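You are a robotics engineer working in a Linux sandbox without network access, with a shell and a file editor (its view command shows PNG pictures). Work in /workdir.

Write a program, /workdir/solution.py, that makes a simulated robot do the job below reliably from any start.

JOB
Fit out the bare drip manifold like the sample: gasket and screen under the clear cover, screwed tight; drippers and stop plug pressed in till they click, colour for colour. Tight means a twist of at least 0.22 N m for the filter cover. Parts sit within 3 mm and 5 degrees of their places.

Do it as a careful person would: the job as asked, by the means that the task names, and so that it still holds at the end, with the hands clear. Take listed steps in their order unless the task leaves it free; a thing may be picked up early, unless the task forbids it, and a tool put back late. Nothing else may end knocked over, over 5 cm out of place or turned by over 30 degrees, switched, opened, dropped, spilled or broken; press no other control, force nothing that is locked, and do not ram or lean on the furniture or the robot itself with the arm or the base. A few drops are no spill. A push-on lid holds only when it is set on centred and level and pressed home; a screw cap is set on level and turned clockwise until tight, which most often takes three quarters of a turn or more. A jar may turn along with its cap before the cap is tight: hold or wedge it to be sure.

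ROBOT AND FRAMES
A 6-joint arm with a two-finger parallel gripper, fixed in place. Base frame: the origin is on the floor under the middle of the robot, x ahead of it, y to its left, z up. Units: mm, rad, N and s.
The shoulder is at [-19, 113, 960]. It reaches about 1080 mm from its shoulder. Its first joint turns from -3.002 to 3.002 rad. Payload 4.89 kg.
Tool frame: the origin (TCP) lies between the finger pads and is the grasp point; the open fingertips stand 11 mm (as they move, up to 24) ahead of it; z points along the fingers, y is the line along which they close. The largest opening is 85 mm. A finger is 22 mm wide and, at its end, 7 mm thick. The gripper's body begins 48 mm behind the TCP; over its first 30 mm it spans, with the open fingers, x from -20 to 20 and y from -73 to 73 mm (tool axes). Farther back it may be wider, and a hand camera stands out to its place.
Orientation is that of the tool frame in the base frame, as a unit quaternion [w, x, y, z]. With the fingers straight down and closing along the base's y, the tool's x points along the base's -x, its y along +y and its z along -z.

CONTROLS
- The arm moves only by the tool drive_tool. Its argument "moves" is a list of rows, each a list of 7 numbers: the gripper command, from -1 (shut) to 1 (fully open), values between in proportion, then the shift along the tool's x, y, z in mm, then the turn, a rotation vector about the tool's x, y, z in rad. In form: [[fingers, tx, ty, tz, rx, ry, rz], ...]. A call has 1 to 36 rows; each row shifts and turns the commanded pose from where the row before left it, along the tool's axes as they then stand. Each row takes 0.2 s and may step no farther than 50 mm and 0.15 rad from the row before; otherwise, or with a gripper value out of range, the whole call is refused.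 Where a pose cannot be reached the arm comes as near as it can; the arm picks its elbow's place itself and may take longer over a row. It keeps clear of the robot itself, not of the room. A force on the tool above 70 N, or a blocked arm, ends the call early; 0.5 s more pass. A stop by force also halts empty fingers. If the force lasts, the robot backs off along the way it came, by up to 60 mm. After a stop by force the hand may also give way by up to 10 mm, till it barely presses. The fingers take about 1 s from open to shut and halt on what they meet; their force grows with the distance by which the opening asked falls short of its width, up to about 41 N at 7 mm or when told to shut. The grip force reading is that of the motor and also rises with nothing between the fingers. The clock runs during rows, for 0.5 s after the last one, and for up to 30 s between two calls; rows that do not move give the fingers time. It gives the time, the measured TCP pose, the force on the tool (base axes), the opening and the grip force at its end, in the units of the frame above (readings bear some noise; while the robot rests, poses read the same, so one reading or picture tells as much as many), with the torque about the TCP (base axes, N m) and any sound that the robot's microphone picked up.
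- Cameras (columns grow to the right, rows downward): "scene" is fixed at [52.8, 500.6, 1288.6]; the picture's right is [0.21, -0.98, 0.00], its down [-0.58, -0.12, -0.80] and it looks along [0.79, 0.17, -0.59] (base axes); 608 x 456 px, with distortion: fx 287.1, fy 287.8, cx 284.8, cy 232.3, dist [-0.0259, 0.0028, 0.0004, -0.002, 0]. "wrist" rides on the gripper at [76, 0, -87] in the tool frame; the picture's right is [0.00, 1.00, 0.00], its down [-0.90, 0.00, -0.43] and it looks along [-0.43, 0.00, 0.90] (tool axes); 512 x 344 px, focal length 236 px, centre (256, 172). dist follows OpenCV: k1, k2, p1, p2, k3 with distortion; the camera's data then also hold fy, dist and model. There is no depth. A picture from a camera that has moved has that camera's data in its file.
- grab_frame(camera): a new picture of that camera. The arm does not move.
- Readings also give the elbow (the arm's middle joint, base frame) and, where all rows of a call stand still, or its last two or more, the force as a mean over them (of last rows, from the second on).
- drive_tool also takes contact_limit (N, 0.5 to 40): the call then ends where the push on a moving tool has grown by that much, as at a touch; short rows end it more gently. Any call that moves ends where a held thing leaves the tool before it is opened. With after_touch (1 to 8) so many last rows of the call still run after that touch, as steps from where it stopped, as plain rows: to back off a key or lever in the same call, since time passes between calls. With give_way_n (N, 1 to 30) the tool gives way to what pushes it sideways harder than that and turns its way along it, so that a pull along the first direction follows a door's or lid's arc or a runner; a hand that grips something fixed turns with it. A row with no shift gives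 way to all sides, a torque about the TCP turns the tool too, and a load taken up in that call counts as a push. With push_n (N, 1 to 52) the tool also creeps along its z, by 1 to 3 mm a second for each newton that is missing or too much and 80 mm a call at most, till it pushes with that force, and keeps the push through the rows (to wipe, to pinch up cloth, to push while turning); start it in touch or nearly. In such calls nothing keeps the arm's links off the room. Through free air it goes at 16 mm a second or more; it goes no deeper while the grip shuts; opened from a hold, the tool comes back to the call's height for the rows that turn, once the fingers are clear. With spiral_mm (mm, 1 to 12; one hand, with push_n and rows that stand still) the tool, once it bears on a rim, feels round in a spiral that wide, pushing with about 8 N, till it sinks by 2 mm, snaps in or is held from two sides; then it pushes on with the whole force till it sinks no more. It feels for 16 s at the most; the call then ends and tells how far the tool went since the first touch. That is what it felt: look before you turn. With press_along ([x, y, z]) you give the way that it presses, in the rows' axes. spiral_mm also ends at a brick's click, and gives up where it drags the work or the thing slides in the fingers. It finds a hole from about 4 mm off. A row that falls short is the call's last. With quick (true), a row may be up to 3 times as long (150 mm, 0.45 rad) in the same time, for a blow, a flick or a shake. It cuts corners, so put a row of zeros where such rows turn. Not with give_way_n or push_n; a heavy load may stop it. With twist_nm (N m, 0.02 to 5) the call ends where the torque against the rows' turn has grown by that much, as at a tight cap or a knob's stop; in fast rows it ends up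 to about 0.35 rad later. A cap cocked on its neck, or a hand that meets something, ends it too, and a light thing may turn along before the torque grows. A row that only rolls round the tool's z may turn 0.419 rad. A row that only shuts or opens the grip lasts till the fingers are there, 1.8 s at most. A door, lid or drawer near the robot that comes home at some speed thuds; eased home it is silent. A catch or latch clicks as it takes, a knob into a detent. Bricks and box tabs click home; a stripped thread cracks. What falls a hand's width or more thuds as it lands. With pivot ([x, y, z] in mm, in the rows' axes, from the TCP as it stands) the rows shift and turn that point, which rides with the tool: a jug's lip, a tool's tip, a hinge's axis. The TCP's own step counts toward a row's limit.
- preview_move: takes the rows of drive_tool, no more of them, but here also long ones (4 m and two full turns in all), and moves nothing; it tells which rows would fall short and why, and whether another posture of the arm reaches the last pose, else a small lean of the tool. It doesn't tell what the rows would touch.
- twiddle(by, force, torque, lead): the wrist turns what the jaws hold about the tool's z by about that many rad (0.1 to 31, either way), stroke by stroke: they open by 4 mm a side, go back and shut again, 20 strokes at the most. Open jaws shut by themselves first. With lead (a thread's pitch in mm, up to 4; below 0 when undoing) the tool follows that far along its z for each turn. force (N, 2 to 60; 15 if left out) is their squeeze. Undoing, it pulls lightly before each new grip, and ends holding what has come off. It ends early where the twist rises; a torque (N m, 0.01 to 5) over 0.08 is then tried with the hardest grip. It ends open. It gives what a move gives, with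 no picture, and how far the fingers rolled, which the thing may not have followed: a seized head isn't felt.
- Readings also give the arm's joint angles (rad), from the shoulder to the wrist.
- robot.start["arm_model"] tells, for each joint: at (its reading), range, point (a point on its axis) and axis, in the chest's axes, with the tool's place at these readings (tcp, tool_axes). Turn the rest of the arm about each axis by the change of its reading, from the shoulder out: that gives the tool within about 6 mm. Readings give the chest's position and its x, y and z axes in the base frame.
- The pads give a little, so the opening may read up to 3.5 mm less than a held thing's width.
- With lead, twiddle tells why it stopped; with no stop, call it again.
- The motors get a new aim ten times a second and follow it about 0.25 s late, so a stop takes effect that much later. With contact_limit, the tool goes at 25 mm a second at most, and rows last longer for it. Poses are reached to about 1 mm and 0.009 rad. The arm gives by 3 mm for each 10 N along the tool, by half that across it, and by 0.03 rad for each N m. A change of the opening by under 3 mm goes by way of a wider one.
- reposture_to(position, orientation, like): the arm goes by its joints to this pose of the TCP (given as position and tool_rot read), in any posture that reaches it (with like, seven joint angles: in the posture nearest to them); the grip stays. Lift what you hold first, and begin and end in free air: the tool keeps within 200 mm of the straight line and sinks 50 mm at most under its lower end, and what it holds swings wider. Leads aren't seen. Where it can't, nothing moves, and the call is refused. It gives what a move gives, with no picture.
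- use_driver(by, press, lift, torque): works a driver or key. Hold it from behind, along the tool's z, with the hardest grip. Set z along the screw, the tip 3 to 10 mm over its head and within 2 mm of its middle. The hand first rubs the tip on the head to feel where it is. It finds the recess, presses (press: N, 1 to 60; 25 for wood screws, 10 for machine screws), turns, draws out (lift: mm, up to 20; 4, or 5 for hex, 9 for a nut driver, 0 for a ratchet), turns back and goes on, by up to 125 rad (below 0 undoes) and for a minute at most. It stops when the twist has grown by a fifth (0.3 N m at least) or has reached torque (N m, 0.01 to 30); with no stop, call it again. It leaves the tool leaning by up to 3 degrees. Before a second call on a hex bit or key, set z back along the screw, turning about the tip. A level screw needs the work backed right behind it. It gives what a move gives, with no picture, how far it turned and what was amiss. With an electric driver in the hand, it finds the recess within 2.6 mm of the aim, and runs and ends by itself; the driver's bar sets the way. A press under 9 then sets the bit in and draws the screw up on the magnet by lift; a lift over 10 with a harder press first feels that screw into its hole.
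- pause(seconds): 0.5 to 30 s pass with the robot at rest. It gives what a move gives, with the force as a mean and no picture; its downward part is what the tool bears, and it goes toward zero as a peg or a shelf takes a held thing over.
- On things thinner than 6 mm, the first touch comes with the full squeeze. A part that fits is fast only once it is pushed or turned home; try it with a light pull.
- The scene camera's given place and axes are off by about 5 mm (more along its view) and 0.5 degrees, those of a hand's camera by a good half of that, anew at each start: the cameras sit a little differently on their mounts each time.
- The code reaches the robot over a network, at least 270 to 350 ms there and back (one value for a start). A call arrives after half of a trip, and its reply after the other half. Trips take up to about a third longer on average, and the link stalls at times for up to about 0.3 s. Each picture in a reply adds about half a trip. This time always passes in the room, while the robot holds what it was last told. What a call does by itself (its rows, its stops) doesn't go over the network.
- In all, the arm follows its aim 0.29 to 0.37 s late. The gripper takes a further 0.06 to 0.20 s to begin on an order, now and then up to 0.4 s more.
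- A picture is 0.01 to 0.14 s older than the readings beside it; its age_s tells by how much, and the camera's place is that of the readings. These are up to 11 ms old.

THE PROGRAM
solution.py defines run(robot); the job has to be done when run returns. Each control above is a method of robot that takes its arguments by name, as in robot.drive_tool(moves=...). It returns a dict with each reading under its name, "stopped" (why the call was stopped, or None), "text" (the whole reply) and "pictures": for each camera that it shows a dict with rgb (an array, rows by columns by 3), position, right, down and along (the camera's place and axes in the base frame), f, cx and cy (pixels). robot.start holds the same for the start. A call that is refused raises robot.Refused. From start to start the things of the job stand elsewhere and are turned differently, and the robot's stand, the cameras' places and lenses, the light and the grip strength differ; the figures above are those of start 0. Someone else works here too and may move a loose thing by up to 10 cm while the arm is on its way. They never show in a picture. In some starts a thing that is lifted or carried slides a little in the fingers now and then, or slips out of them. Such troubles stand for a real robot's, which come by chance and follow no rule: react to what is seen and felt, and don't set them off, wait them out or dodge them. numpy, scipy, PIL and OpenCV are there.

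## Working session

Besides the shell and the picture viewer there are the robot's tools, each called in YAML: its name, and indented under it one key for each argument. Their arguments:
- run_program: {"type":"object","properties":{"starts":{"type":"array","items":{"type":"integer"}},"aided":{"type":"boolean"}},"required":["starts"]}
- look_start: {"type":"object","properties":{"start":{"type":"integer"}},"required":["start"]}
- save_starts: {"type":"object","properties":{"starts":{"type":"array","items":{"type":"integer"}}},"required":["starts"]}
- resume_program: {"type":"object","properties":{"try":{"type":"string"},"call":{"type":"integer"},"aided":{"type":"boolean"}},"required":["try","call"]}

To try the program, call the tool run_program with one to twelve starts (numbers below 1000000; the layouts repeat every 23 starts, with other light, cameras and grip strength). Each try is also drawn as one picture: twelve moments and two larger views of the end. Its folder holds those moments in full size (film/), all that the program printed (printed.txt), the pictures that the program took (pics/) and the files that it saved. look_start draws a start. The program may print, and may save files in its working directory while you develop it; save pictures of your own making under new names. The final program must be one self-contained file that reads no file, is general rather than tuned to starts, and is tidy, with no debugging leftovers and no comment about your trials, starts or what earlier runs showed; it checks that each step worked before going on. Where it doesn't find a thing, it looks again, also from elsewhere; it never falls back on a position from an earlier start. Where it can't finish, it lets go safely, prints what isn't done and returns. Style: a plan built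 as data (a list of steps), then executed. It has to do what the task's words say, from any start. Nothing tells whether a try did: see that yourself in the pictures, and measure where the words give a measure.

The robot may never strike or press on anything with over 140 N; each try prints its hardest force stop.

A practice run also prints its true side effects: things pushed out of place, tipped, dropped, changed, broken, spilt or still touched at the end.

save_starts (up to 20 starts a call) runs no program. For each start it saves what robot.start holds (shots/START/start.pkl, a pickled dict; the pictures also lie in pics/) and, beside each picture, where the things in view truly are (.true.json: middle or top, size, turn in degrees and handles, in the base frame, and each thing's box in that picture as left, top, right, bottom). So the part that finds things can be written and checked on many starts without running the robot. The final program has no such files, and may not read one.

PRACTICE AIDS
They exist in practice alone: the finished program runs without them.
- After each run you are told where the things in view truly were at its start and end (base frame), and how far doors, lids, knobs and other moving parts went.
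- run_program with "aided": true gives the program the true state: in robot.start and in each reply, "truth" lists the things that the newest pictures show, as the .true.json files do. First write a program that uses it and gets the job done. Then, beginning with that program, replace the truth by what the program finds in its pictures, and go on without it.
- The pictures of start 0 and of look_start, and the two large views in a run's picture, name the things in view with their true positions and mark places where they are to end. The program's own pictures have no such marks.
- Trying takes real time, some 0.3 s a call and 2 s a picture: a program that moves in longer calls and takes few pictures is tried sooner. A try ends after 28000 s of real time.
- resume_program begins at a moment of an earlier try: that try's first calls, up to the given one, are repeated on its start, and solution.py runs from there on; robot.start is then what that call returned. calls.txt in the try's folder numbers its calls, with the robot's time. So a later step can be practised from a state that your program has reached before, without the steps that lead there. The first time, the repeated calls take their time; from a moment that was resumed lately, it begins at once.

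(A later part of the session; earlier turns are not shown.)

View /workdir/v/sc0.png

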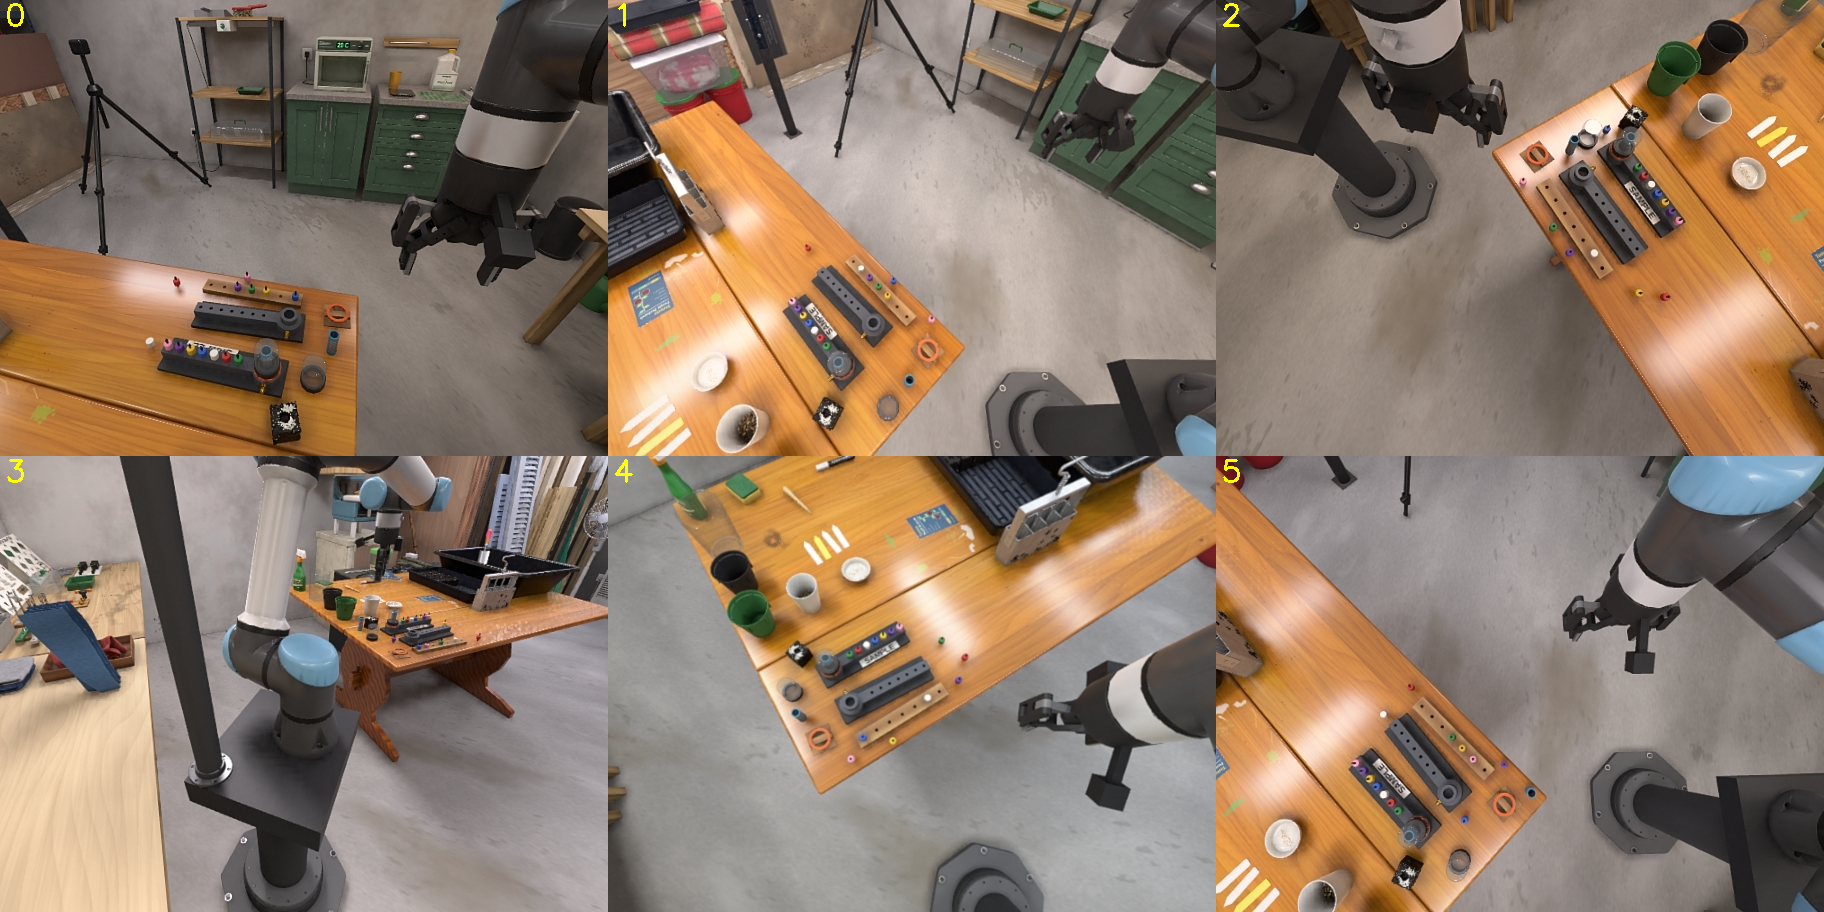

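View /workdir/v/sc1.png

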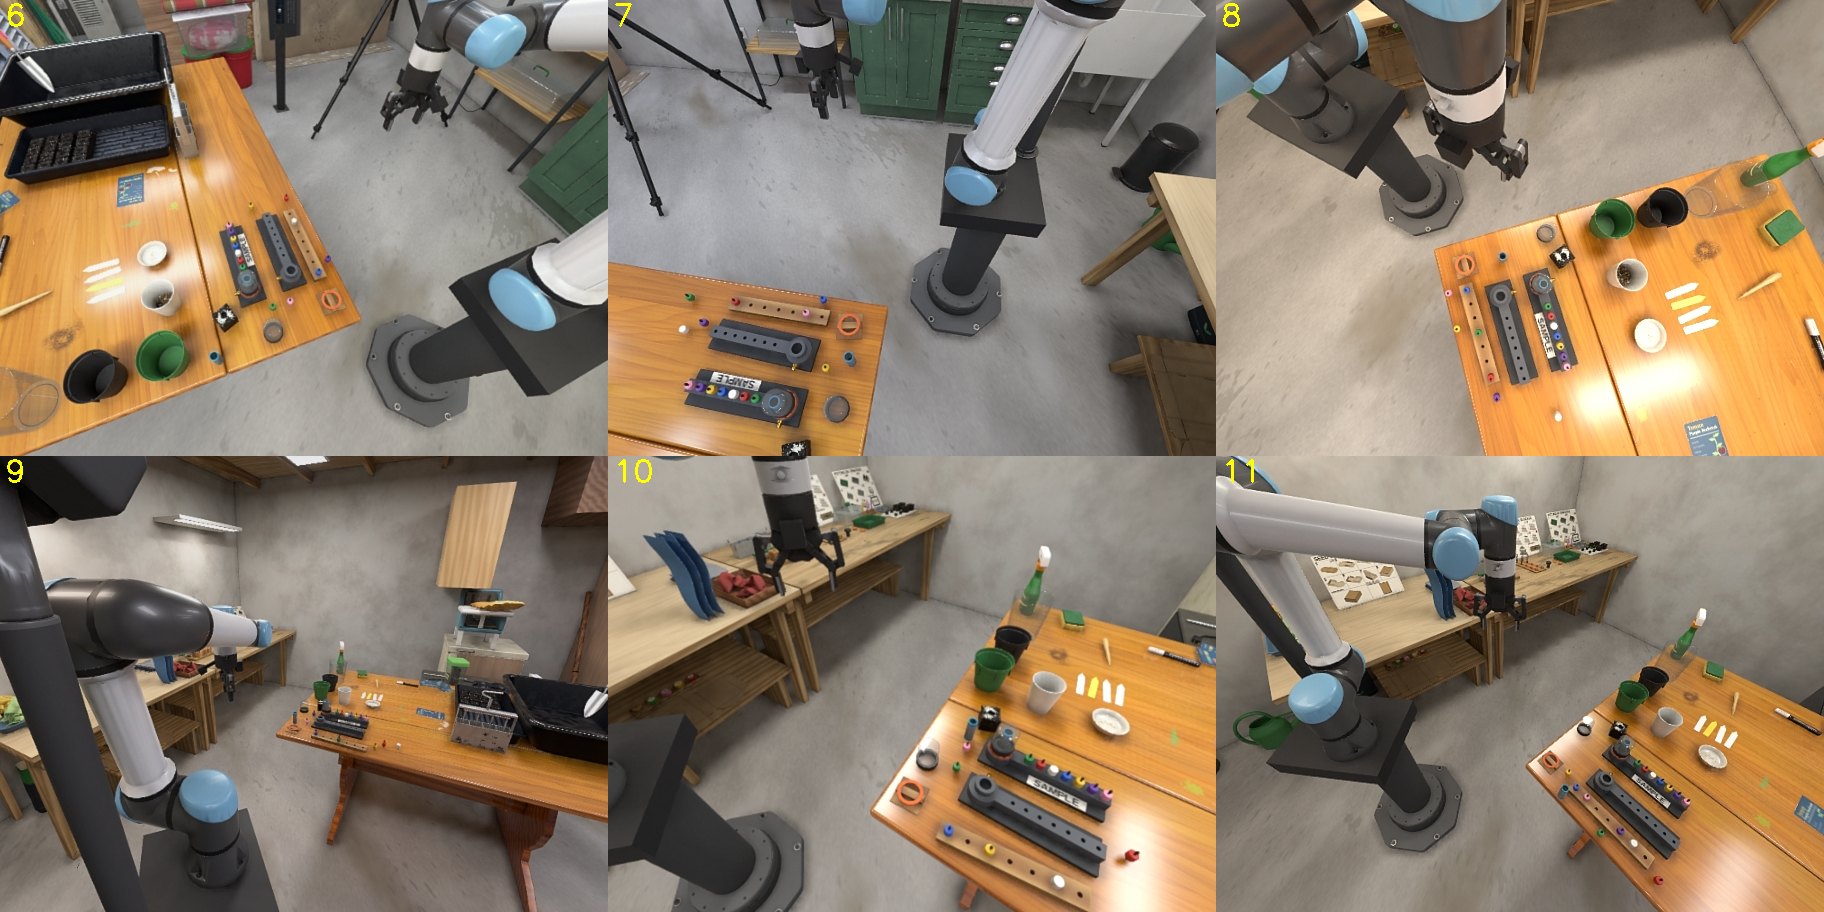

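View /workdir/v/sc2.png

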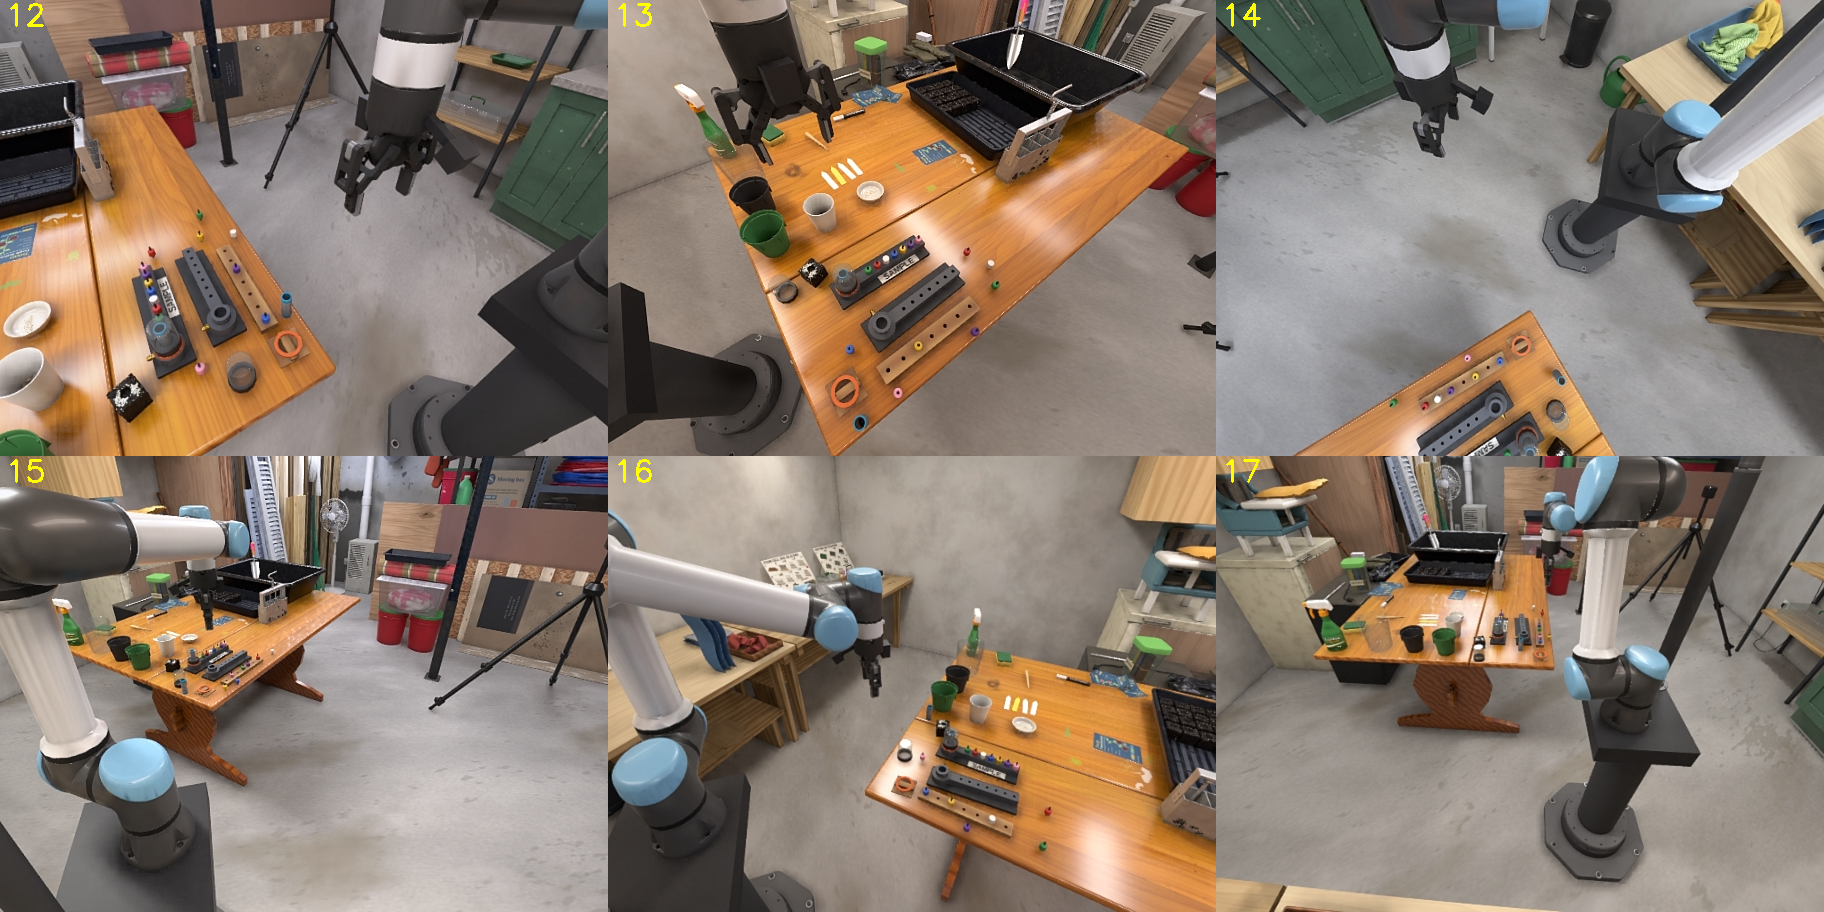

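View /workdir/v/sc3.png

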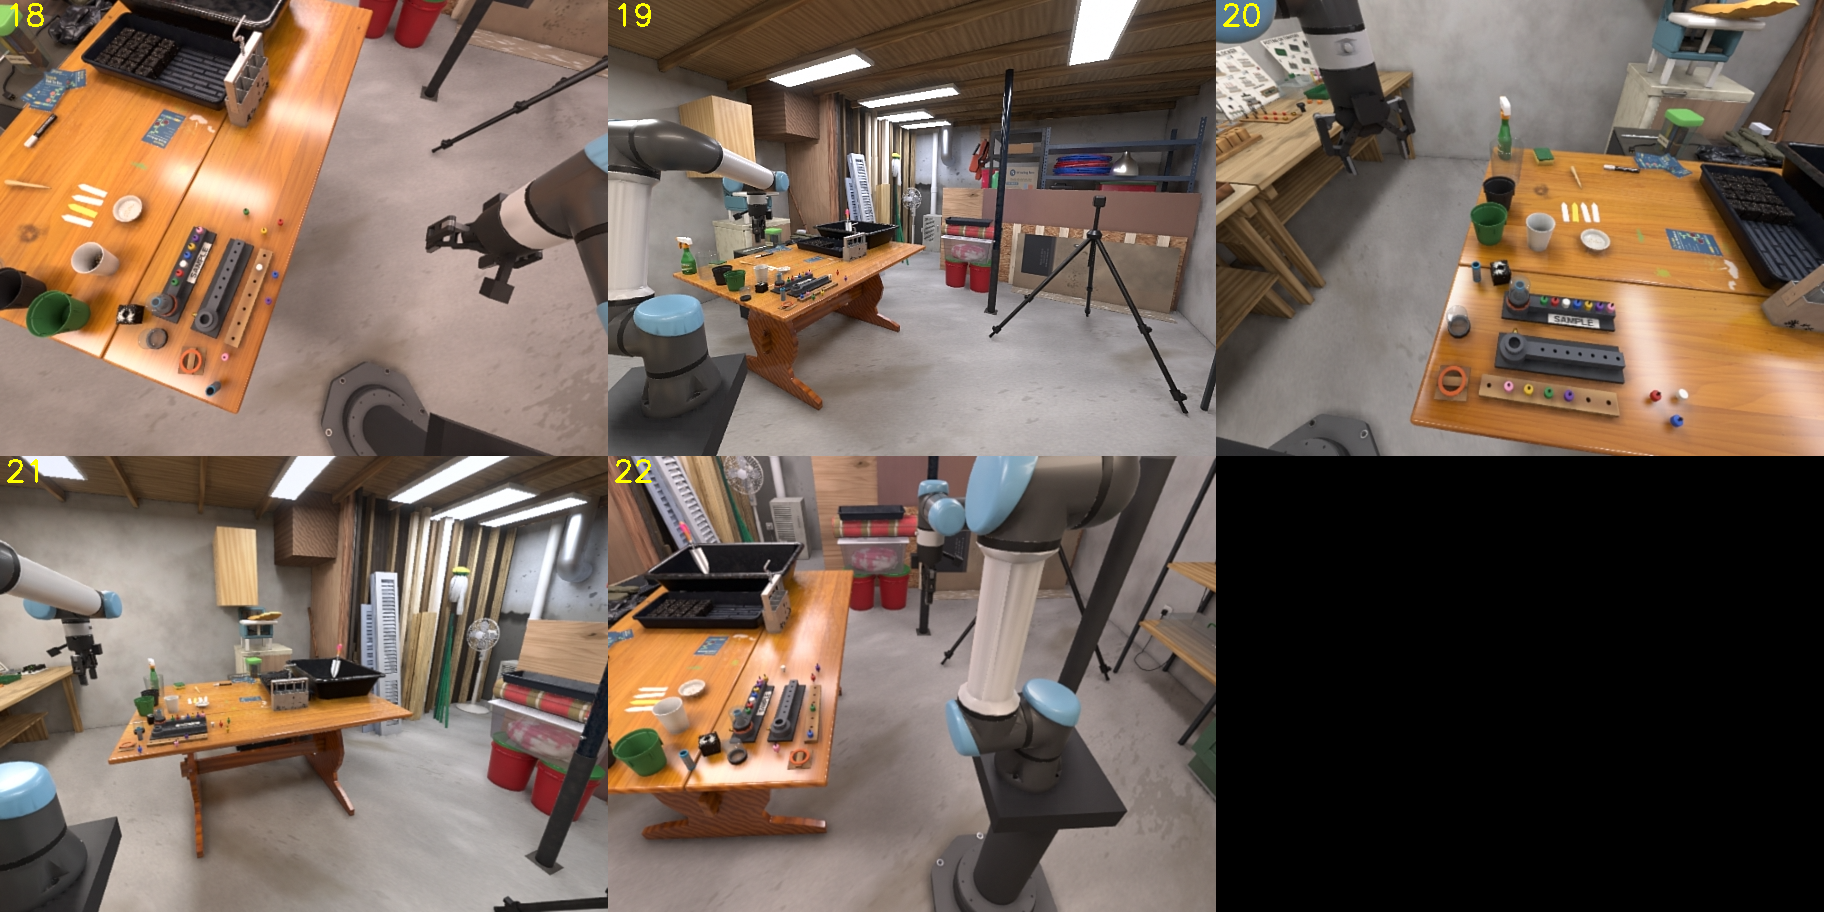

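```bash
cd /workdir; python3 -c "
import pickle,json,numpy as np,cv2
for i in range(23):
    s=pickle.load(open(f'shots/{i}/start.pkl','rb'))
    a=json.load(open(f'shots/{i}/pics/000_scene.true.json'))['things']
    b=json.load(open(f'shots/{i}/pics/000_wrist.true.json'))['things']
    seen=set()
    L=[]
    for t in sorted(a+b,key=lambda t:t['name']):
        k=(t['name'],tuple(t['centre']))
        if k in seen: continue
        seen.add(k); L.append(t)
    m=[t for t in L if t['name'].startswith('bare')][0]
    y=np.radians(m['yaw']);R=np.array([[np.cos(y),np.sin(y)],[-np.sin(y),np.cos(y)]])
    print(i,'tcp',[int(x) for x in s['position']],'man',m['centre'][:2],m['yaw'],'r',int(np.hypot(m['centre'][0]-0,m['centre'][1])),'j0',s['joint angles'][0],s['joint angles'][-1])
    print('    ',' '.join('%s(%d,%d,%d)'%(t['name'].split()[-1][:4],*(R@(np.array(t['centre'][:2])-m['centre'][:2])),t['foot_top_z'][0]-740) for t in L if t is not m))
"
```

```text
0 tcp [338, 358, 1042] man [415.0, 662.0] 93.0 r 781 j0 0.611 0.613
     drip(13,-82,4) drip(210,-81,0) drip(-94,-77,4) drip(-22,-80,4) drip(49,-84,4) drip(36,-125,0) cove(-151,104,0) scre(-184,36,0) gask(-194,-50,12) rest(-194,-50,0) bloc(-112,191,0) mani(23,108,0) plug(185,88,0) cup(-15,316,0)
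1 tcp [496, 302, 1082] man [293.0, 770.0] 48.0 r 823 j0 0.351 0.351
     drip(-26,-82,4) drip(211,-25,0) drip(-42,-124,0) drip(-61,-81,4) drip(10,-84,4) drip(-183,-114,0) cove(-235,97,0) scre(-234,29,0) gask(-223,-53,12) plug(45,-86,4)
2 tcp [209, 533, 1085] man [140.0, 825.0] 46.0 r 836 j0 1.052 1.052
     drip(-26,-121,0) drip(225,-7,0) drip(-154,122,0) drip(187,-52,0) drip(38,-123,0) drip(-151,-118,0) hold(-3,-81,0) cove(-162,72,0) scre(-160,22,0) gask(-190,-51,12) rest(-190,-51,0) plug(68,-82,4)
3 tcp [108, 616, 1016] man [319.0, 797.0] 48.0 r 858 j0 1.274 1.274
     drip(-15,-86,4) drip(174,-113,0) drip(-124,-77,4) drip(159,45,0) drip(-155,23,0) drip(-87,-80,4) hold(-15,-86,0) cove(-210,91,0) scre(-201,184,0) gask(-203,-62,12) rest(-203,-62,0) bloc(-139,189,0) pot(-181,331,0) mani(-3,107,0) plug(55,-92,4)
4 tcp [518, 286, 1042] man [609.0, 570.0] -48.0 r 834 j0 0.307 0.307
     drip(191,39,0) drip(219,-29,0) drip(-101,-86,4) drip(-43,-126,0) drip(170,-73,0) drip(-146,-116,0) hold(7,-80,0) cove(-204,100,0) scre(-209,30,0) gask(-192,-38,12) plug(79,-76,4)
5 tcp [409, 483, 1026] man [210.0, 828.0] 41.0 r 854 j0 0.717 0.717
     drip(1,-83,4) drip(164,-85,0) drip(-158,13,0) drip(-34,-86,4) drip(-126,-133,0) drip(-70,-88,4) hold(1,-83,0) cove(-216,79,0) scre(-210,-138,0) gask(-193,-75,12) rest(-193,-75,0) plug(153,4,0)
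6 tcp [544, 133, 998] man [432.0, 530.0] 0.0 r 683 j0 -0.002 -0.002
     drip(-155,71,0) drip(169,-89,0) drip(-110,-77,4) drip(175,28,0) drip(-81,-119,0) drip(-158,25,0) hold(-2,-77,0) cove(-213,90,0) scre(-226,230,0) gask(-191,-77,12) plug(70,-77,4)
7 tcp [486, -6, 1009] man [535.0, 537.0] -2.0 r 758 j0 -0.335 -0.335
     drip(227,-69,0) drip(105,-80,4) drip(-100,-128,0) drip(-156,18,0) drip(158,-19,0) drip(-74,-86,4) cove(-202,87,0) scre(-204,-6,0) gask(-179,-82,12) plug(196,5,0)
8 tcp [72, 525, 1069] man [310.0, 722.0] 45.0 r 785 j0 1.288 1.288
     drip(-19,-82,4) drip(88,-79,4) drip(-127,-83,4) drip(-43,-130,0) drip(137,-79,0) drip(-133,-129,0) hold(-19,-82,0) cove(-212,161,0) scre(-181,28,0) gask(-191,-71,12) rest(-191,-71,0) bloc(-139,178,0) pot(-189,318,0) mani(0,103,0) plug(218,48,0)
9 tcp [176, 423, 1042] man [689.0, 507.0] -47.0 r 855 j0 0.991 0.991
     drip(36,-106,4) drip(-72,-105,4) drip(-153,73,0) drip(-151,-20,0) cove(-221,108,0) scre(-212,-30,0) gask(-188,-96,12)
10 tcp [-143, 455, 1052] man [239.0, 793.0] 45.0 r 828 j0 1.717 1.716
     drip(-152,19,0) drip(167,24,0) drip(-113,-105,4) drip(-42,-97,4) drip(-154,77,0) cove(-216,8,0) scre(-164,118,0) gask(-207,-77,12) rest(-207,-77,0) plug(65,-84,4)
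11 tcp [-202, 434, 1069] man [158.0, 837.0] 45.0 r 851 j0 1.847 1.847
     drip(-16,-118,0) drip(126,-96,0) drip(-131,-77,4) drip(-175,-59,0) drip(12,-77,4) drip(-95,-77,4) cove(-244,111,0) scre(-146,-119,0) gask(-236,-68,12) rest(-236,-68,0) plug(48,-77,4)
12 tcp [293, 360, 1035] man [488.0, 595.0] 1.0 r 769 j0 0.679 0.679
     drip(245,-74,0) drip(170,71,0) drip(-128,-76,4) drip(162,-46,0) drip(15,-80,4) drip(-154,64,0) hold(-20,-78,0) cove(-200,8,0) scre(-129,-123,0) gask(-192,-88,12) rest(-192,-88,0) plug(131,-123,0)
13 tcp [59, 562, 1068] man [269.0, 646.0] 92.0 r 699 j0 1.332 1.332
     drip(172,-83,0) drip(184,18,0) drip(-166,0,0) drip(-54,-76,4) drip(58,-125,0) drip(-134,-114,0) cove(-221,193,0) scre(-208,-110,0) gask(-210,-53,12) bloc(-149,194,0) pot(-194,335,0) mani(-12,114,0) dish(105,335,0) plug(204,-40,0) cup(-54,321,0)
14 tcp [578, 219, 1052] man [398.0, 818.0] 47.0 r 909 j0 0.161 0.161
     drip(132,-141,0) drip(64,-92,4) drip(-150,-80,4) drip(-79,-84,4) drip(-7,-88,4) drip(-82,-131,0) cove(-208,100,0) scre(-259,32,0) gask(-219,-80,12) plug(28,-90,4)
15 tcp [221, 482, 1086] man [275.0, 821.0] 44.0 r 865 j0 0.983 0.983
     drip(6,-82,4) drip(114,-81,4) drip(-84,-125,0) drip(-145,-115,0) drip(42,-82,4) drip(-65,-83,4) cove(-206,63,0) scre(-237,5,0) gask(-192,-54,12) rest(-192,-54,0) plug(206,-93,0)
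16 tcp [537, 158, 999] man [764.0, -73.0] -41.0 r 767 j0 0.049 0.049
     drip(188,-103,0) drip(199,-1,0) drip(-113,-72,4) drip(-41,-77,4) drip(11,-127,0) drip(-163,46,0) hold(-6,-79,0) cove(-220,40,0) scre(-205,245,0) gask(-179,-66,12) rest(-179,-66,0) bloc(-138,191,0) pot(-179,334,0) mani(-4,107,0) plug(65,-84,4)
17 tcp [294, -556, 1009] man [386.0, -585.0] -86.0 r 700 j0 -1.396 -1.396
     drip(-10,-82,4) drip(170,-115,0) drip(-118,-74,4) drip(-75,-120,0) drip(25,-84,4) drip(-82,-77,4) hold(-10,-82,0) cove(-226,191,0) scre(-156,13,0) gask(-211,-68,12) rest(-211,-68,0) bloc(-131,193,0) mani(2,109,0) plug(233,-74,0)
18 tcp [435, 254, 1001] man [280.0, 687.0] -1.0 r 741 j0 0.297 0.297
     drip(207,19,0) drip(209,-81,0) drip(69,-117,0) drip(169,-48,0) drip(1,-124,0) drip(-151,-75,0) cove(-171,98,0) scre(-217,-78,0) gask(-186,-2,12) plug(71,-73,4)
19 tcp [134, 585, 1048] man [322.0, 736.0] 45.0 r 803 j0 1.215 1.215
     drip(-96,-125,0) drip(-124,-82,4) drip(-38,-126,0) drip(174,-95,0) drip(-88,-81,4) hold(-16,-81,0) cove(-257,155,0) scre(-168,0,0) gask(-203,-76,12) rest(-203,-76,0) bloc(-157,177,0) pot(-208,317,0) mani(-17,102,0) cup(-68,307,0)
20 tcp [-71, 591, 1054] man [310.0, 722.0] 45.0 r 785 j0 1.566 1.566
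     drip(-20,-74,4) drip(173,-55,0) drip(199,-90,0) drip(-56,-73,4) drip(15,-74,4) drip(-91,-73,4) cove(-211,34,0) scre(-197,167,0) gask(-197,-74,12) rest(-197,-74,0) bloc(-139,178,0) pot(-190,318,0) pot(-180,458,0) plug(222,-48,0) cup(-50,309,0)
21 tcp [27, 528, 1067] man [280.0, 691.0] 0.0 r 745 j0 1.375 1.375
     drip(231,42,0) drip(190,13,0) drip(-145,-127,0) drip(214,-58,0) drip(33,-78,4) drip(-6,-125,0) hold(-3,-77,0) cove(-183,79,0) scre(-165,-2,0) gask(-205,-64,12) rest(-205,-64,0) plug(151,28,0)
22 tcp [253, -479, 1027] man [691.0, -280.0] -90.0 r 745 j0 -1.449 -1.449
     drip(-7,-81,4) drip(152,-59,0) drip(-115,-89,4) drip(155,100,0) drip(209,-68,0) drip(-157,-2,0) cove(-174,98,0) scre(-200,211,0) gask(-188,-69,12) plug(213,53,0)
```

```bash
cd /workdir; mkdir -p dev; cat > dev/base.py <<'EOF'
import numpy as np, cv2, time, pickle
from scipy.spatial.transform import Rotation as Rot

def quat_R(q):
    return Rot.from_quat([q[1], q[2], q[3], q[0]]).as_matrix()
def R_quat(R):
    q = Rot.from_matrix(R).as_quat()
    return [q[3], q[0], q[1], q[2]]
def down(psi, pitch=0.0):
    c, s = np.cos(psi), np.sin(psi)
    R = np.array([[-c, -s, 0], [-s, c, 0], [0, 0, -1.0]])
    return R @ Rot.from_rotvec([0, pitch, 0]).as_matrix()
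CAM = np.array([76., 0, -87]); ALONG = np.array([-0.4311, 0, 0.9023])
class Arm:
    def __init__(s, robot):
        s.r = robot; s.last = robot.start; s.g = 1.0; s.log = []
    @property
    def p(s): return np.array(s.last['position'], float)
    @property
    def R(s): return quat_R(s.last['tool_rot'])
    def rows(s, p0, R0, p, R, step=45., turn=0.14):
        rv = Rot.from_matrix(R0.T @ R).as_rotvec()
        n = int(max(1, np.ceil(np.linalg.norm(p - p0) / step), np.ceil(np.linalg.norm(rv) / turn)))
        out = []; Rc = R0
        for i in range(n):
            out.append([s.g, *(Rc.T @ (p - p0) / n), *(rv / n)])
            Rc = Rc @ Rot.from_rotvec(rv / n).as_matrix()
        return [[float(x) for x in r] for r in out]
    def drive(s, rows, **k):
        for i in range(0, len(rows), 36):
            s.last = s.r.drive_tool(moves=rows[i:i+36], **k)
            if s.last['stopped']: print('STOP', s.last['stopped']); break
        return s.last
    def go(s, p, R=None, step=45., **k):
        R = s.R if R is None else R
        return s.drive(s.rows(s.p, s.R, np.array(p, float), R, step), **k)
    def grip(s, g, n=1):
        s.g = g
        return s.drive([[g,0,0,0,0,0,0]]*n)
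    def view(s, pt, psi, dist, pitch=0.):
        R = down(psi, pitch)
        return np.array(pt) - R @ (CAM + ALONG * dist), R
    def shot(s, name=''):
        s.last = s.r.grab_frame(camera='wrist')
        s.log.append((name, {k: v for k, v in s.last.items()}))
        return s.last['pictures']['wrist']
    def save(s):
        pickle.dump(s.log, open('log.pkl', 'wb'))
EOF
cat dev/base.py > solution.py; cat >> solution.py <<'EOF'

def run(robot):
    a = Arm(robot)
    T = robot.start['truth']
    print(type(T), T if not isinstance(T, list) else len(T))
    def get(n): return [t for t in T if t['name'] == n]
    m = get('bare drip manifold')[0]
    c = np.array(m['centre']); y = np.radians(m['yaw'])
    u = np.array([np.cos(y), np.sin(y), 0]); v = np.array([-np.sin(y), np.cos(y), 0])
    r = a.go(a.p + [0, 0, 10])
    print(r['text']); print(r.keys(), r['pictures'].keys())
    r = a.go(*a.view(c, y, 400, 0.44)); print(r['text']); a.shot('over')
    print(a.last['text'])
    S = np.array(get('sample drip manifold')[0]['centre'])
    r = a.go(*a.view(S - 85*u + [0,0,10], y, 190, 0)); print(r['text']); a.shot('sfilter')
    r = a.go(*a.view(S - 85*u + [0,0,0], y+1.57, 170, -0.5)); print(r['text']); a.shot('sfilter')
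    r = a.go(*a.view(S + 40*u + [0,0,0], y+1.57, 170, -0.5)); print(r['text']); a.shot('sdrip')
    r = a.go(*a.view(c + 40*u + [0,0,10], y+1.57, 160, -0.3)); print(r['text']); a.shot('bare')
    r = a.go(*a.view(c - 85*u + [0,0,20], y+1.57, 160, -0.3)); print(r['text']); a.shot('bare')
    r = a.go(*a.view(c - 85*u + [0,0,20], y+1.57, 150, 0.3)); print(r['text']); a.shot('bare')
    for n in ['gasket', 'filter screen', 'filter cover', 'dripper', 'stop plug']:
        for t in get(n)[:2]:
            a.go(a.p + [0,0,40])
            a.go(*a.view(np.array(t['centre']) + [0,0,10], y+1.2, 170, 0.3)); a.shot(n)
            a.go(*a.view(np.array(t['centre']) + [0,0,10], y+1.2, 170, -0.5)); a.shot(n)
    a.save()
EOF
```

```text
(no output)
```

run_program:
  starts: [0]
  aided: true

```text
start 0: the program crashed; ended at 5 s after 3 calls; force stops 0; side effects: none; picture: runs/003_start0/film.png
truly, at the start (base frame, mm): bare drip manifold middle [415.0, 662.0, 764.0], turned 93.0 degrees; gasket middle [476.0, 470.0, 754.0], turned 5.0 degrees; filter screen middle [388.0, 476.0, 769.0], turned -101.0 degrees; filter cover middle [319.0, 505.0, 770.0], turned -18.0 degrees; dripper middle [497.0, 680.0, 762.0], turned 0.0 degrees; dripper middle [485.0, 876.0, 758.0], turned 33.0 degrees; stop plug middle [317.0, 843.0, 752.0], turned -55.0 degrees; dripper middle [497.0, 572.0, 762.0], turned 0.0 degrees; dripper middle [497.0, 644.0, 762.0], turned 0.0 degrees; dripper middle [497.0, 716.0, 762.0], turned 0.0 degrees; dripper middle [538.0, 705.0, 758.0], turned -70.0 degrees; gasket rest middle [476.0, 470.0, 746.0], turned 95.0 degrees; mouldy soil block middle [230.0, 540.0, 761.0], turned 20.0 degrees; sample drip manifold middle [305.0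, 680.0, 789.0], turned 90.0 degrees; vermiculite cup middle [100.0, 630.0, 783.0], turned 0.0 degrees
truly, at the end (base frame, mm): bare drip manifold middle [415.0, 662.0, 764.0], turned 93.0 degrees; gasket middle [476.0, 470.0, 754.0], turned 5.0 degrees; filter screen middle [388.0, 476.0, 769.0], turned -101.0 degrees; filter cover middle [319.0, 505.0, 770.0], turned -18.0 degrees; dripper middle [497.0, 680.0, 762.0], turned 0.0 degrees; dripper middle [485.0, 876.0, 758.0], turned 33.0 degrees; stop plug middle [317.0, 843.0, 752.0], turned -55.0 degrees; dripper middle [497.0, 572.0, 762.0], turned 0.0 degrees; dripper middle [497.0, 644.0, 762.0], turned 0.0 degrees; dripper middle [497.0, 716.0, 762.0], turned 0.0 degrees; dripper middle [538.0, 705.0, 758.0], turned -70.0 degrees; sample drip manifold middle [305.0, 680.0, 789.0], turned 90.0 degrees; dripper holder middle [497.0, 680.0, 747.0], turned 90.0 degrees; mouldy soil block middle [230.0, 540.0, 761.0], turned 20.0 degrees; gasket rest middle [476.0, 470.0, 746.0], turned 95.0 degrees; vermiculite cup middle [100.0, 630.0, 783.0], turned 0.0 degrees
<class 'list'> 15
t: 1.0
position: [337.9, 359.2, 1052.9]
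tool_rot: [0.0, 0.001, 1.0, 0.0]
force: [-0.4, 0.7, -0.8]
moment: [0.01, 0.0, -0.01]
gripper_width: 85.2
grip_force: 0.1
joint angles: [0.613, -0.113, 0.0, 1.908, 1.794, 1.571, 0.614]
elbow: [17.6, -21.3, 1383.0]
joints allow a turn about the tool's z of: [2.443, -3.665]
chest position: [-0.0, 0.1, 960.1]
chest axes: [[1.0, 0.0, 0.0], [0.0, 1.0, 0.0], [0.0, 0.0, 1.0]]
dict_keys(['stopped', 'text', 't', 'position', 'tool_rot', 'force', 'moment', 'gripper_width', 'grip_force', 'joint angles', 'elbow', "joints allow a turn about the tool's z of", 'chest position', 'chest axes', 'truth', 'pictures']) dict_keys([])
t: 4.5
position: [409.0, 670.7, 1053.6]
tool_rot: [-0.141, -0.678, 0.706, -0.15]
force: [0.0, -0.1, -0.1]
moment: [0.0, -0.03, 0.0]
gripper_width: 85.2
grip_force: 0.1
joint angles: [0.986, 1.121, 0.0, 0.019, 0.791, 1.799, -0.504]
elbow: [262.2, 324.1, 1144.3]
out of reach, approached as far as the arm can: row 12 (row 12: joint 3 at its end (1 is at the shoulder); short by 20.0 mm and 0.087 rad)
joints allow a turn about the tool's z of: [3.491, -2.443]
chest position: [-0.0, 0.1, 960.1]
chest axes: [[1.0, 0.0001, 0.0], [-0.0001, 1.0, 0.0], [0.0, 0.0, 1.0]]
taken
Traceback (most recent call last):
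  File "solution.py", line 63, in run
    r = a.go(*a.view(S - 85*u + [0,0,10], y, 190, 0)); print(r['text']); a.shot('sfilter')
  File "solution.py", line 36, in go
    return s.drive(s.rows(s.p, s.R, np.array(p, float), R, step), **k)
                          ^^^
  File "solution.py", line 18, in p
    def p(s): return np.array(s.last['position'], float)
                              ~~~~~~^^^^^^^^^^^^
KeyError: 'position'
```

```bash
cd /workdir; cat runs/003_start0/calls.txt; ls -R runs/003_start0 | head -40; cat >> dev/base.py <<'EOF'

def ik(p, R):
    """stretch of the arm (max 817), joints 1, 5, 6"""
    z = R[:, 2]; W = np.array(p) - 242 * z - [60, 0, 960]
    r = np.hypot(W[0], W[1]); q1 = np.arctan2(W[1], W[0]) - np.arcsin(134 / r)
    n = np.array([-np.sin(q1), np.cos(q1), 0]); a = np.cross(z, n); a /= np.linalg.norm(a)
    P = W - 134 * n - 100 * a
    q6 = np.arctan2(R[:, 1] @ a, -R[:, 0] @ a)
    return np.linalg.norm(P), q1, np.arccos(z @ n), q6
EOF
python3 - <<'EOF'
import sys; sys.path.insert(0,'/workdir/dev')
from base import *
import json
print(ik([338.2,358.3,1042.5],quat_R([0,0.001,1,0])))
print(ik([409.0, 670.7, 1053.6],quat_R([-0.141, -0.678, 0.706, -0.15])))
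for i in range(23):
    s=pickle.load(open(f'/workdir/shots/{i}/start.pkl','rb'))
    a=json.load(open(f'/workdir/shots/{i}/pics/000_scene.true.json'))['things']
    m=[t for t in a if t['name'].startswith('bare')][0]
    y=np.radians(m['yaw']); u=np.array([np.cos(y),np.sin(y),0]); c=np.array(m['centre'])
    r=lambda p:int(np.hypot(p[0]-60,p[1]))
    print(i,s['arm_model']['point'][0],'filter',r(c-85*u),'farport',r(c+110*u),'q1-yaw',int(np.degrees(ik(c,down(0))[1]-y)),[(t['name'][-4:],r(t['centre'])) for t in a if r(t['centre'])>890 and t['name'][-4:] in('pper','plug','sket','reen','over')])
EOF
```

```text
1 1.0 s drive_tool
2 4.5 s drive_tool
3 4.8 s grab_frame
runs/003_start0:
calls.txt
film
film.png
pics
printed.txt
solution.py

runs/003_start0/film:
00_0s.png
01_0s.png
02_0s.png
03_0s.png
04_0s.png
05_0s.png
06_5s.png
07_5s.png
08_5s.png
09_5s.png
10_5s.png
11_5s.png

runs/003_start0/pics:
000_scene.json
000_scene.png
000_wrist.json
000_wrist.png
003_wrist.json
003_wrist.png
(np.float64(465.23370662740285), np.float64(0.6107111342937135), np.float64(1.5707963267948966), np.float64(0.6127111336270471))
(np.float64(817.0765319200005), np.float64(0.9859039946032494), np.float64(1.7987418203929333), np.float64(-0.5040358959877475))
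0 [60.0, 0.0, 0.0] filter 679 farport 847 q1-yaw -41 [('pper', 973)]
1 [60.0, 0.0, 0.0] filter 728 farport 905 q1-yaw 15 [('pper', 991)]
2 [60.0, 0.0, 0.0] filter 764 farport 917 q1-yaw 29 [('pper', 1011), ('pper', 956)]
3 [60.0, 0.0, 0.0] filter 761 farport 939 q1-yaw 14 [('pper', 967), ('pper', 1002)]
4 [60.0, 0.0, 0.0] filter 801 farport 791 q1-yaw 84 [('over', 927)]
5 [60.0, 0.0, 0.0] filter 776 farport 929 q1-yaw 29 [('pper', 931), ('plug', 968)]
6 [60.0, 0.0, 0.0] filter 602 farport 716 q1-yaw 42 []
7 [60.0, 0.0, 0.0] filter 666 farport 791 q1-yaw 39 []
8 [60.0, 0.0, 0.0] filter 688 farport 864 q1-yaw 15 [('plug', 983)]
9 [60.0, 0.0, 0.0] filter 806 farport 823 q1-yaw 76 [('over', 928)]
10 [60.0, 0.0, 0.0] filter 742 farport 907 q1-yaw 22 [('pper', 970)]
11 [60.0, 0.0, 0.0] filter 777 farport 931 q1-yaw 29 [('pper', 895)]
12 [60.0, 0.0, 0.0] filter 685 farport 803 q1-yaw 42 [('pper', 896)]
13 [60.0, 0.0, 0.0] filter 599 farport 783 q1-yaw -31 []
14 [60.0, 0.0, 0.0] filter 806 farport 988 q1-yaw 11 [('pper', 975), ('pper', 919)]
15 [60.0, 0.0, 0.0] filter 777 farport 944 q1-yaw 22 [('pper', 913), ('plug', 994)]
16 [60.0, 0.0, 0.0] filter 640 farport 800 q1-yaw 24 []
17 [60.0, 0.0, 0.0] filter 593 farport 770 q1-yaw 13 []
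18 [60.0, 0.0, 0.0] filter 701 farport 760 q1-yaw 62 []
19 [60.0, 0.0, 0.0] filter 705 farport 881 q1-yaw 15 [('pper', 912)]
20 [60.0, 0.0, 0.0] filter 688 farport 864 q1-yaw 15 [('pper', 905), ('plug', 953), ('pper', 919)]
21 [60.0, 0.0, 0.0] filter 704 farport 765 q1-yaw 61 []
22 [60.0, 0.0, 0.0] filter 660 farport 741 q1-yaw 54 []
```

```bash
cd /workdir; python3 - <<'EOF'
s=open('dev/base.py').read()
s=s.replace("""        s.last = s.r.grab_frame(camera='wrist')
        s.log.append((name, {k: v for k, v in s.last.items()}))
        return s.last['pictures']['wrist']""","""        f = s.r.grab_frame(camera='wrist')
        s.log.append((name, dict(f), dict(s.last)))
        return f['pictures']['wrist']""")
open('dev/base.py','w').write(s)
EOF
cat dev/base.py > solution.py; cat >> solution.py <<'EOF'

def run(robot):
    a = Arm(robot)
    T = robot.start['truth']
    def get(n): return [t for t in T if t['name'] == n]
    m = get('bare drip manifold')[0]
    c = np.array(m['centre']); y = np.radians(m['yaw'])
    u = np.array([np.cos(y), np.sin(y), 0]); v = np.array([-np.sin(y), np.cos(y), 0])
    def look(name, pt, psi, d, pitch):
        p, R = a.view(pt, psi, d, pitch)
        print(name, p.round(), np.round(ik(p, R), 2))
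        if p[2] < 800: p[2] = 800
        top = max(900, a.p[2])
        a.go([*a.p[:2], top]); a.go([*p[:2], max(top, p[2])], R)
        r = a.go(p, R); a.drive([[a.g,0,0,0,0,0,0]]); print(a.p - p); a.shot(name)
    look('over', c, y, 380, 0.2)
    S = np.array(get('sample drip manifold')[0]['centre'])
    look('sfilter', S - 85*u + [0,0,10], y, 170, 0)
    look('sfilter', S - 85*u + [0,0,10], y+1.57, 170, -0.5)
    look('sfilter', S - 85*u + [0,0,10], y+1.57, 190, 0.44)
    look('sdrip', S + 40*u, y+1.57, 150, -0.6)
    look('bare', c + 40*u + [0,0,10], y+1.57, 150, -0.4)
    look('bare', c + 30*u + [0,0,10], y+1.57, 150, 0.44)
    look('bare', c - 85*u + [0,0,20], y+1.57, 140, -0.4)
    look('bare', c - 85*u + [0,0,20], y+1.57, 140, 0.44)
    for n in ['gasket', 'filter screen', 'filter cover', 'dripper', 'stop plug']:
        for t in get(n)[:2]:
            look(n, np.array(t['centre']) + [0,0,10], y+.8, 160, 0.44)
            look(n, np.array(t['centre']) + [0,0,10], y+.8, 160, -0.5)
    a.save()
EOF
```

```text
(no output)
```

run_program:
  starts: [17]
  aided: true

```text
start 17: the program ran to its end; ended at 145 s after 105 calls; force stops 0; side effects: none; picture: runs/004_start17/film.png
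truly, at the start (base frame, mm): bare drip manifold middle [386.0, -585.0, 764.0], turned -86.0 degrees; gasket middle [303.0, -379.0, 754.0], turned -174.0 degrees; filter screen middle [389.0, -428.0, 769.0], turned -121.0 degrees; filter cover middle [561.0, -346.0, 770.0], turned -154.0 degrees; dripper middle [303.0, -580.0, 762.0], turned 180.0 degrees; dripper middle [283.0, -763.0, 758.0], turned 42.0 degrees; stop plug middle [328.0, -823.0, 752.0], turned 16.0 degrees; dripper middle [303.0, -472.0, 762.0], turned 180.0 degrees; dripper middle [261.0, -518.0, 758.0], turned 88.0 degrees; dripper middle [303.0, -616.0, 762.0], turned 180.0 degrees; dripper middle [303.0, -508.0, 762.0], turned 180.0 degrees; dripper holder middle [303.0, -580.0, 747.0], turned -90.0 degrees; sample drip manifold middle [495.0, -580.0, 789.0], turned -90.0 degrees; gasket rest middle [303.0, -379.0, 746.0], turned -84.0 degrees; mouldy soil block middle [570.0, -440.0, 761.0], turned -160.0 degrees
truly, at the end (base frame, mm): bare drip manifold middle [386.0, -585.0, 764.0], turned -86.0 degrees; gasket middle [303.0, -379.0, 754.0], turned -174.0 degrees; filter screen middle [389.0, -428.0, 769.0], turned -121.0 degrees; filter cover middle [561.0, -346.0, 770.0], turned -154.0 degrees; dripper middle [283.0, -763.0, 758.0], turned 42.0 degrees; stop plug middle [328.0, -823.0, 752.0], turned 16.0 degrees; dripper holder middle [303.0, -580.0, 747.0], turned -90.0 degrees; sample drip manifold middle [495.0, -580.0, 789.0], turned -90.0 degrees; seed dish middle [720.0, -690.0, 753.0], turned 180.0 degrees; gasket rest middle [303.0, -379.0, 746.0], turned -84.0 degrees
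over [ 384. -550. 1032.] [ 6.5795e+02 -1.2700e+00  1.5200e+00  2.3000e-01]
[ 0.65774172 -0.14734415  0.47970117]
sfilter [ 489. -498.  865.] [ 5.6323e+02 -1.0600e+00  1.5700e+00  4.4000e-01]
[0.14005095 0.213447   0.809     ]
sfilter [ 460. -497.  859.] [475.07  -1.29   1.08  -1.33]
[-1.29214922  2.33789609  1.73573465]
sfilter [ 520. -493.  878.] [655.13  -0.89   1.93  -0.92]
[-0.41667789 -0.90448498  0.38860751]
sdrip [ 480. -621.  835.] [582.42  -1.34   0.98  -1.38]
[ 0.50948631  2.33991118 -0.90107274]
bare [ 380. -625.  823.] [563.95  -1.43   1.17  -1.49]
[ 1.67597926 -0.91910809  0.45724933]
bare [ 419. -613.  813.] [657.6   -1.1    1.97  -1.13]
[ 0.63334119 -1.30037913 -3.61219532]
bare [ 379. -500.  826.] [446.33  -1.4    1.17  -1.46]
[ 0.02894111 -0.63075513  1.08920021]
bare [ 411. -498.  813.] [564.89  -1.03   1.96  -1.05]
[ 0.69833906  3.7758151  -0.61239603]
gasket [ 327. -399.  813.] [ 4.8439e+02 -1.1700e+00  1.7600e+00 -4.3000e-01]
[-0.83018523 -0.04121943 -1.41199461]
gasket [ 287. -365.  818.] [201.45  -1.56   1.2   -0.79]
[2.00786015 0.03664824 1.08735861]
filter screen [ 413. -448.  828.] [ 5.8022e+02 -1.0700e+00  1.7300e+00 -3.4000e-01]
[ 3.36981477  0.95878057 -2.71199461]
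filter screen [ 373. -414.  833.] [295.93  -1.32   1.29  -0.56]
[-0.69213985  0.23664824 -3.21264139]
filter cover [ 585. -366.  829.] [ 6.526e+02 -8.000e-01  1.610e+00 -9.000e-02]
[ 1.56981477  1.95878057 -0.31199461]
filter cover [ 545. -332.  834.] [ 3.6694e+02 -8.6000e-01  1.4900e+00 -1.4000e-01]
[-1.79213985 -1.86335176 -0.41264139]
dripper [ 327. -600.  821.] [ 6.5592e+02 -1.2700e+00  1.8000e+00 -5.3000e-01]
[ 1.56981477  2.45878057 -3.41199461]
dripper [ 287. -566.  826.] [400.79  -1.56   1.2   -0.8 ]
[0.20786015 1.03664824 0.68735861]
dripper [ 307. -783.  817.] [ 8.1352e+02 -1.3500e+00  1.8300e+00 -6.0000e-01]
[-1.13018523  0.35878057 -3.81199461]
dripper [ 267. -749.  822.] [578.31  -1.59   1.19  -0.83]
[ 0.70786015 -1.96335176 -1.11264139]
stop plug [ 352. -843.  811.] [ 8.856e+02 -1.320e+00  1.820e+00 -5.700e-01]
[-20.83018523  24.65878057  85.28800539]
stop plug [ 312. -809.  816.] [647.29  -1.53   1.21  -0.77]
[ 0.40786015  0.43664824 -0.01264139]
```

```bash
cd /workdir; cat > dev/mont.py <<'EOF'
import sys,glob,cv2,numpy as np
def mont(ims,cols,out,scale=1):
    ims=[cv2.resize(i,None,fx=scale,fy=scale,interpolation=cv2.INTER_CUBIC) if scale!=1 else i for i in ims]
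    h=max(i.shape[0] for i in ims);w=max(i.shape[1] for i in ims)
    ims=[cv2.copyMakeBorder(i,0,h-i.shape[0],0,w-i.shape[1],0) for i in ims]
    while len(ims)%cols: ims.append(np.zeros_like(ims[0]))
    cv2.imwrite(out,np.vstack([np.hstack(ims[i:i+cols]) for i in range(0,len(ims),cols)]))
if __name__=='__main__':
    out,cols,scale=sys.argv[1],int(sys.argv[2]),float(sys.argv[3])
    ims=[]
    for f in sys.argv[4:]:
        im=cv2.imread(f); cv2.putText(im,f.split('/')[-1][:9],(2,12),0,.4,(0,255,255),1); ims.append(im)
    mont(ims,cols,out,scale)
EOF
ls runs/004_start17/pics/*.png runs/004_start17; F=(runs/004_start17/pics/*_wrist.png); python3 dev/mont.py v/a.png 2 1.8 ${F[@]:1:4}; python3 dev/mont.py v/b.png 2 1.8 ${F[@]:5:6};  python3 dev/mont.py v/c.png 2 1.8 ${F[@]:11:6}
```

```text
runs/004_start17/pics/000_scene.png
runs/004_start17/pics/000_wrist.png
runs/004_start17/pics/006_wrist.png
runs/004_start17/pics/012_wrist.png
runs/004_start17/pics/018_wrist.png
runs/004_start17/pics/024_wrist.png
runs/004_start17/pics/030_wrist.png
runs/004_start17/pics/036_wrist.png
runs/004_start17/pics/042_wrist.png
runs/004_start17/pics/048_wrist.png
runs/004_start17/pics/054_wrist.png
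runs/004_start17/pics/060_wrist.png
runs/004_start17/pics/066_wrist.png
runs/004_start17/pics/072_wrist.png
runs/004_start17/pics/078_wrist.png
runs/004_start17/pics/084_wrist.png
runs/004_start17/pics/090_wrist.png
runs/004_start17/pics/096_wrist.png
runs/004_start17/pics/102_wrist.png
runs/004_start17/pics/108_wrist.png
runs/004_start17/pics/114_wrist.png
runs/004_start17/pics/120_wrist.png
runs/004_start17/pics/126_wrist.png

runs/004_start17:
calls.txt
film
film.png
log.pkl
pics
printed.txt
solution.py
```

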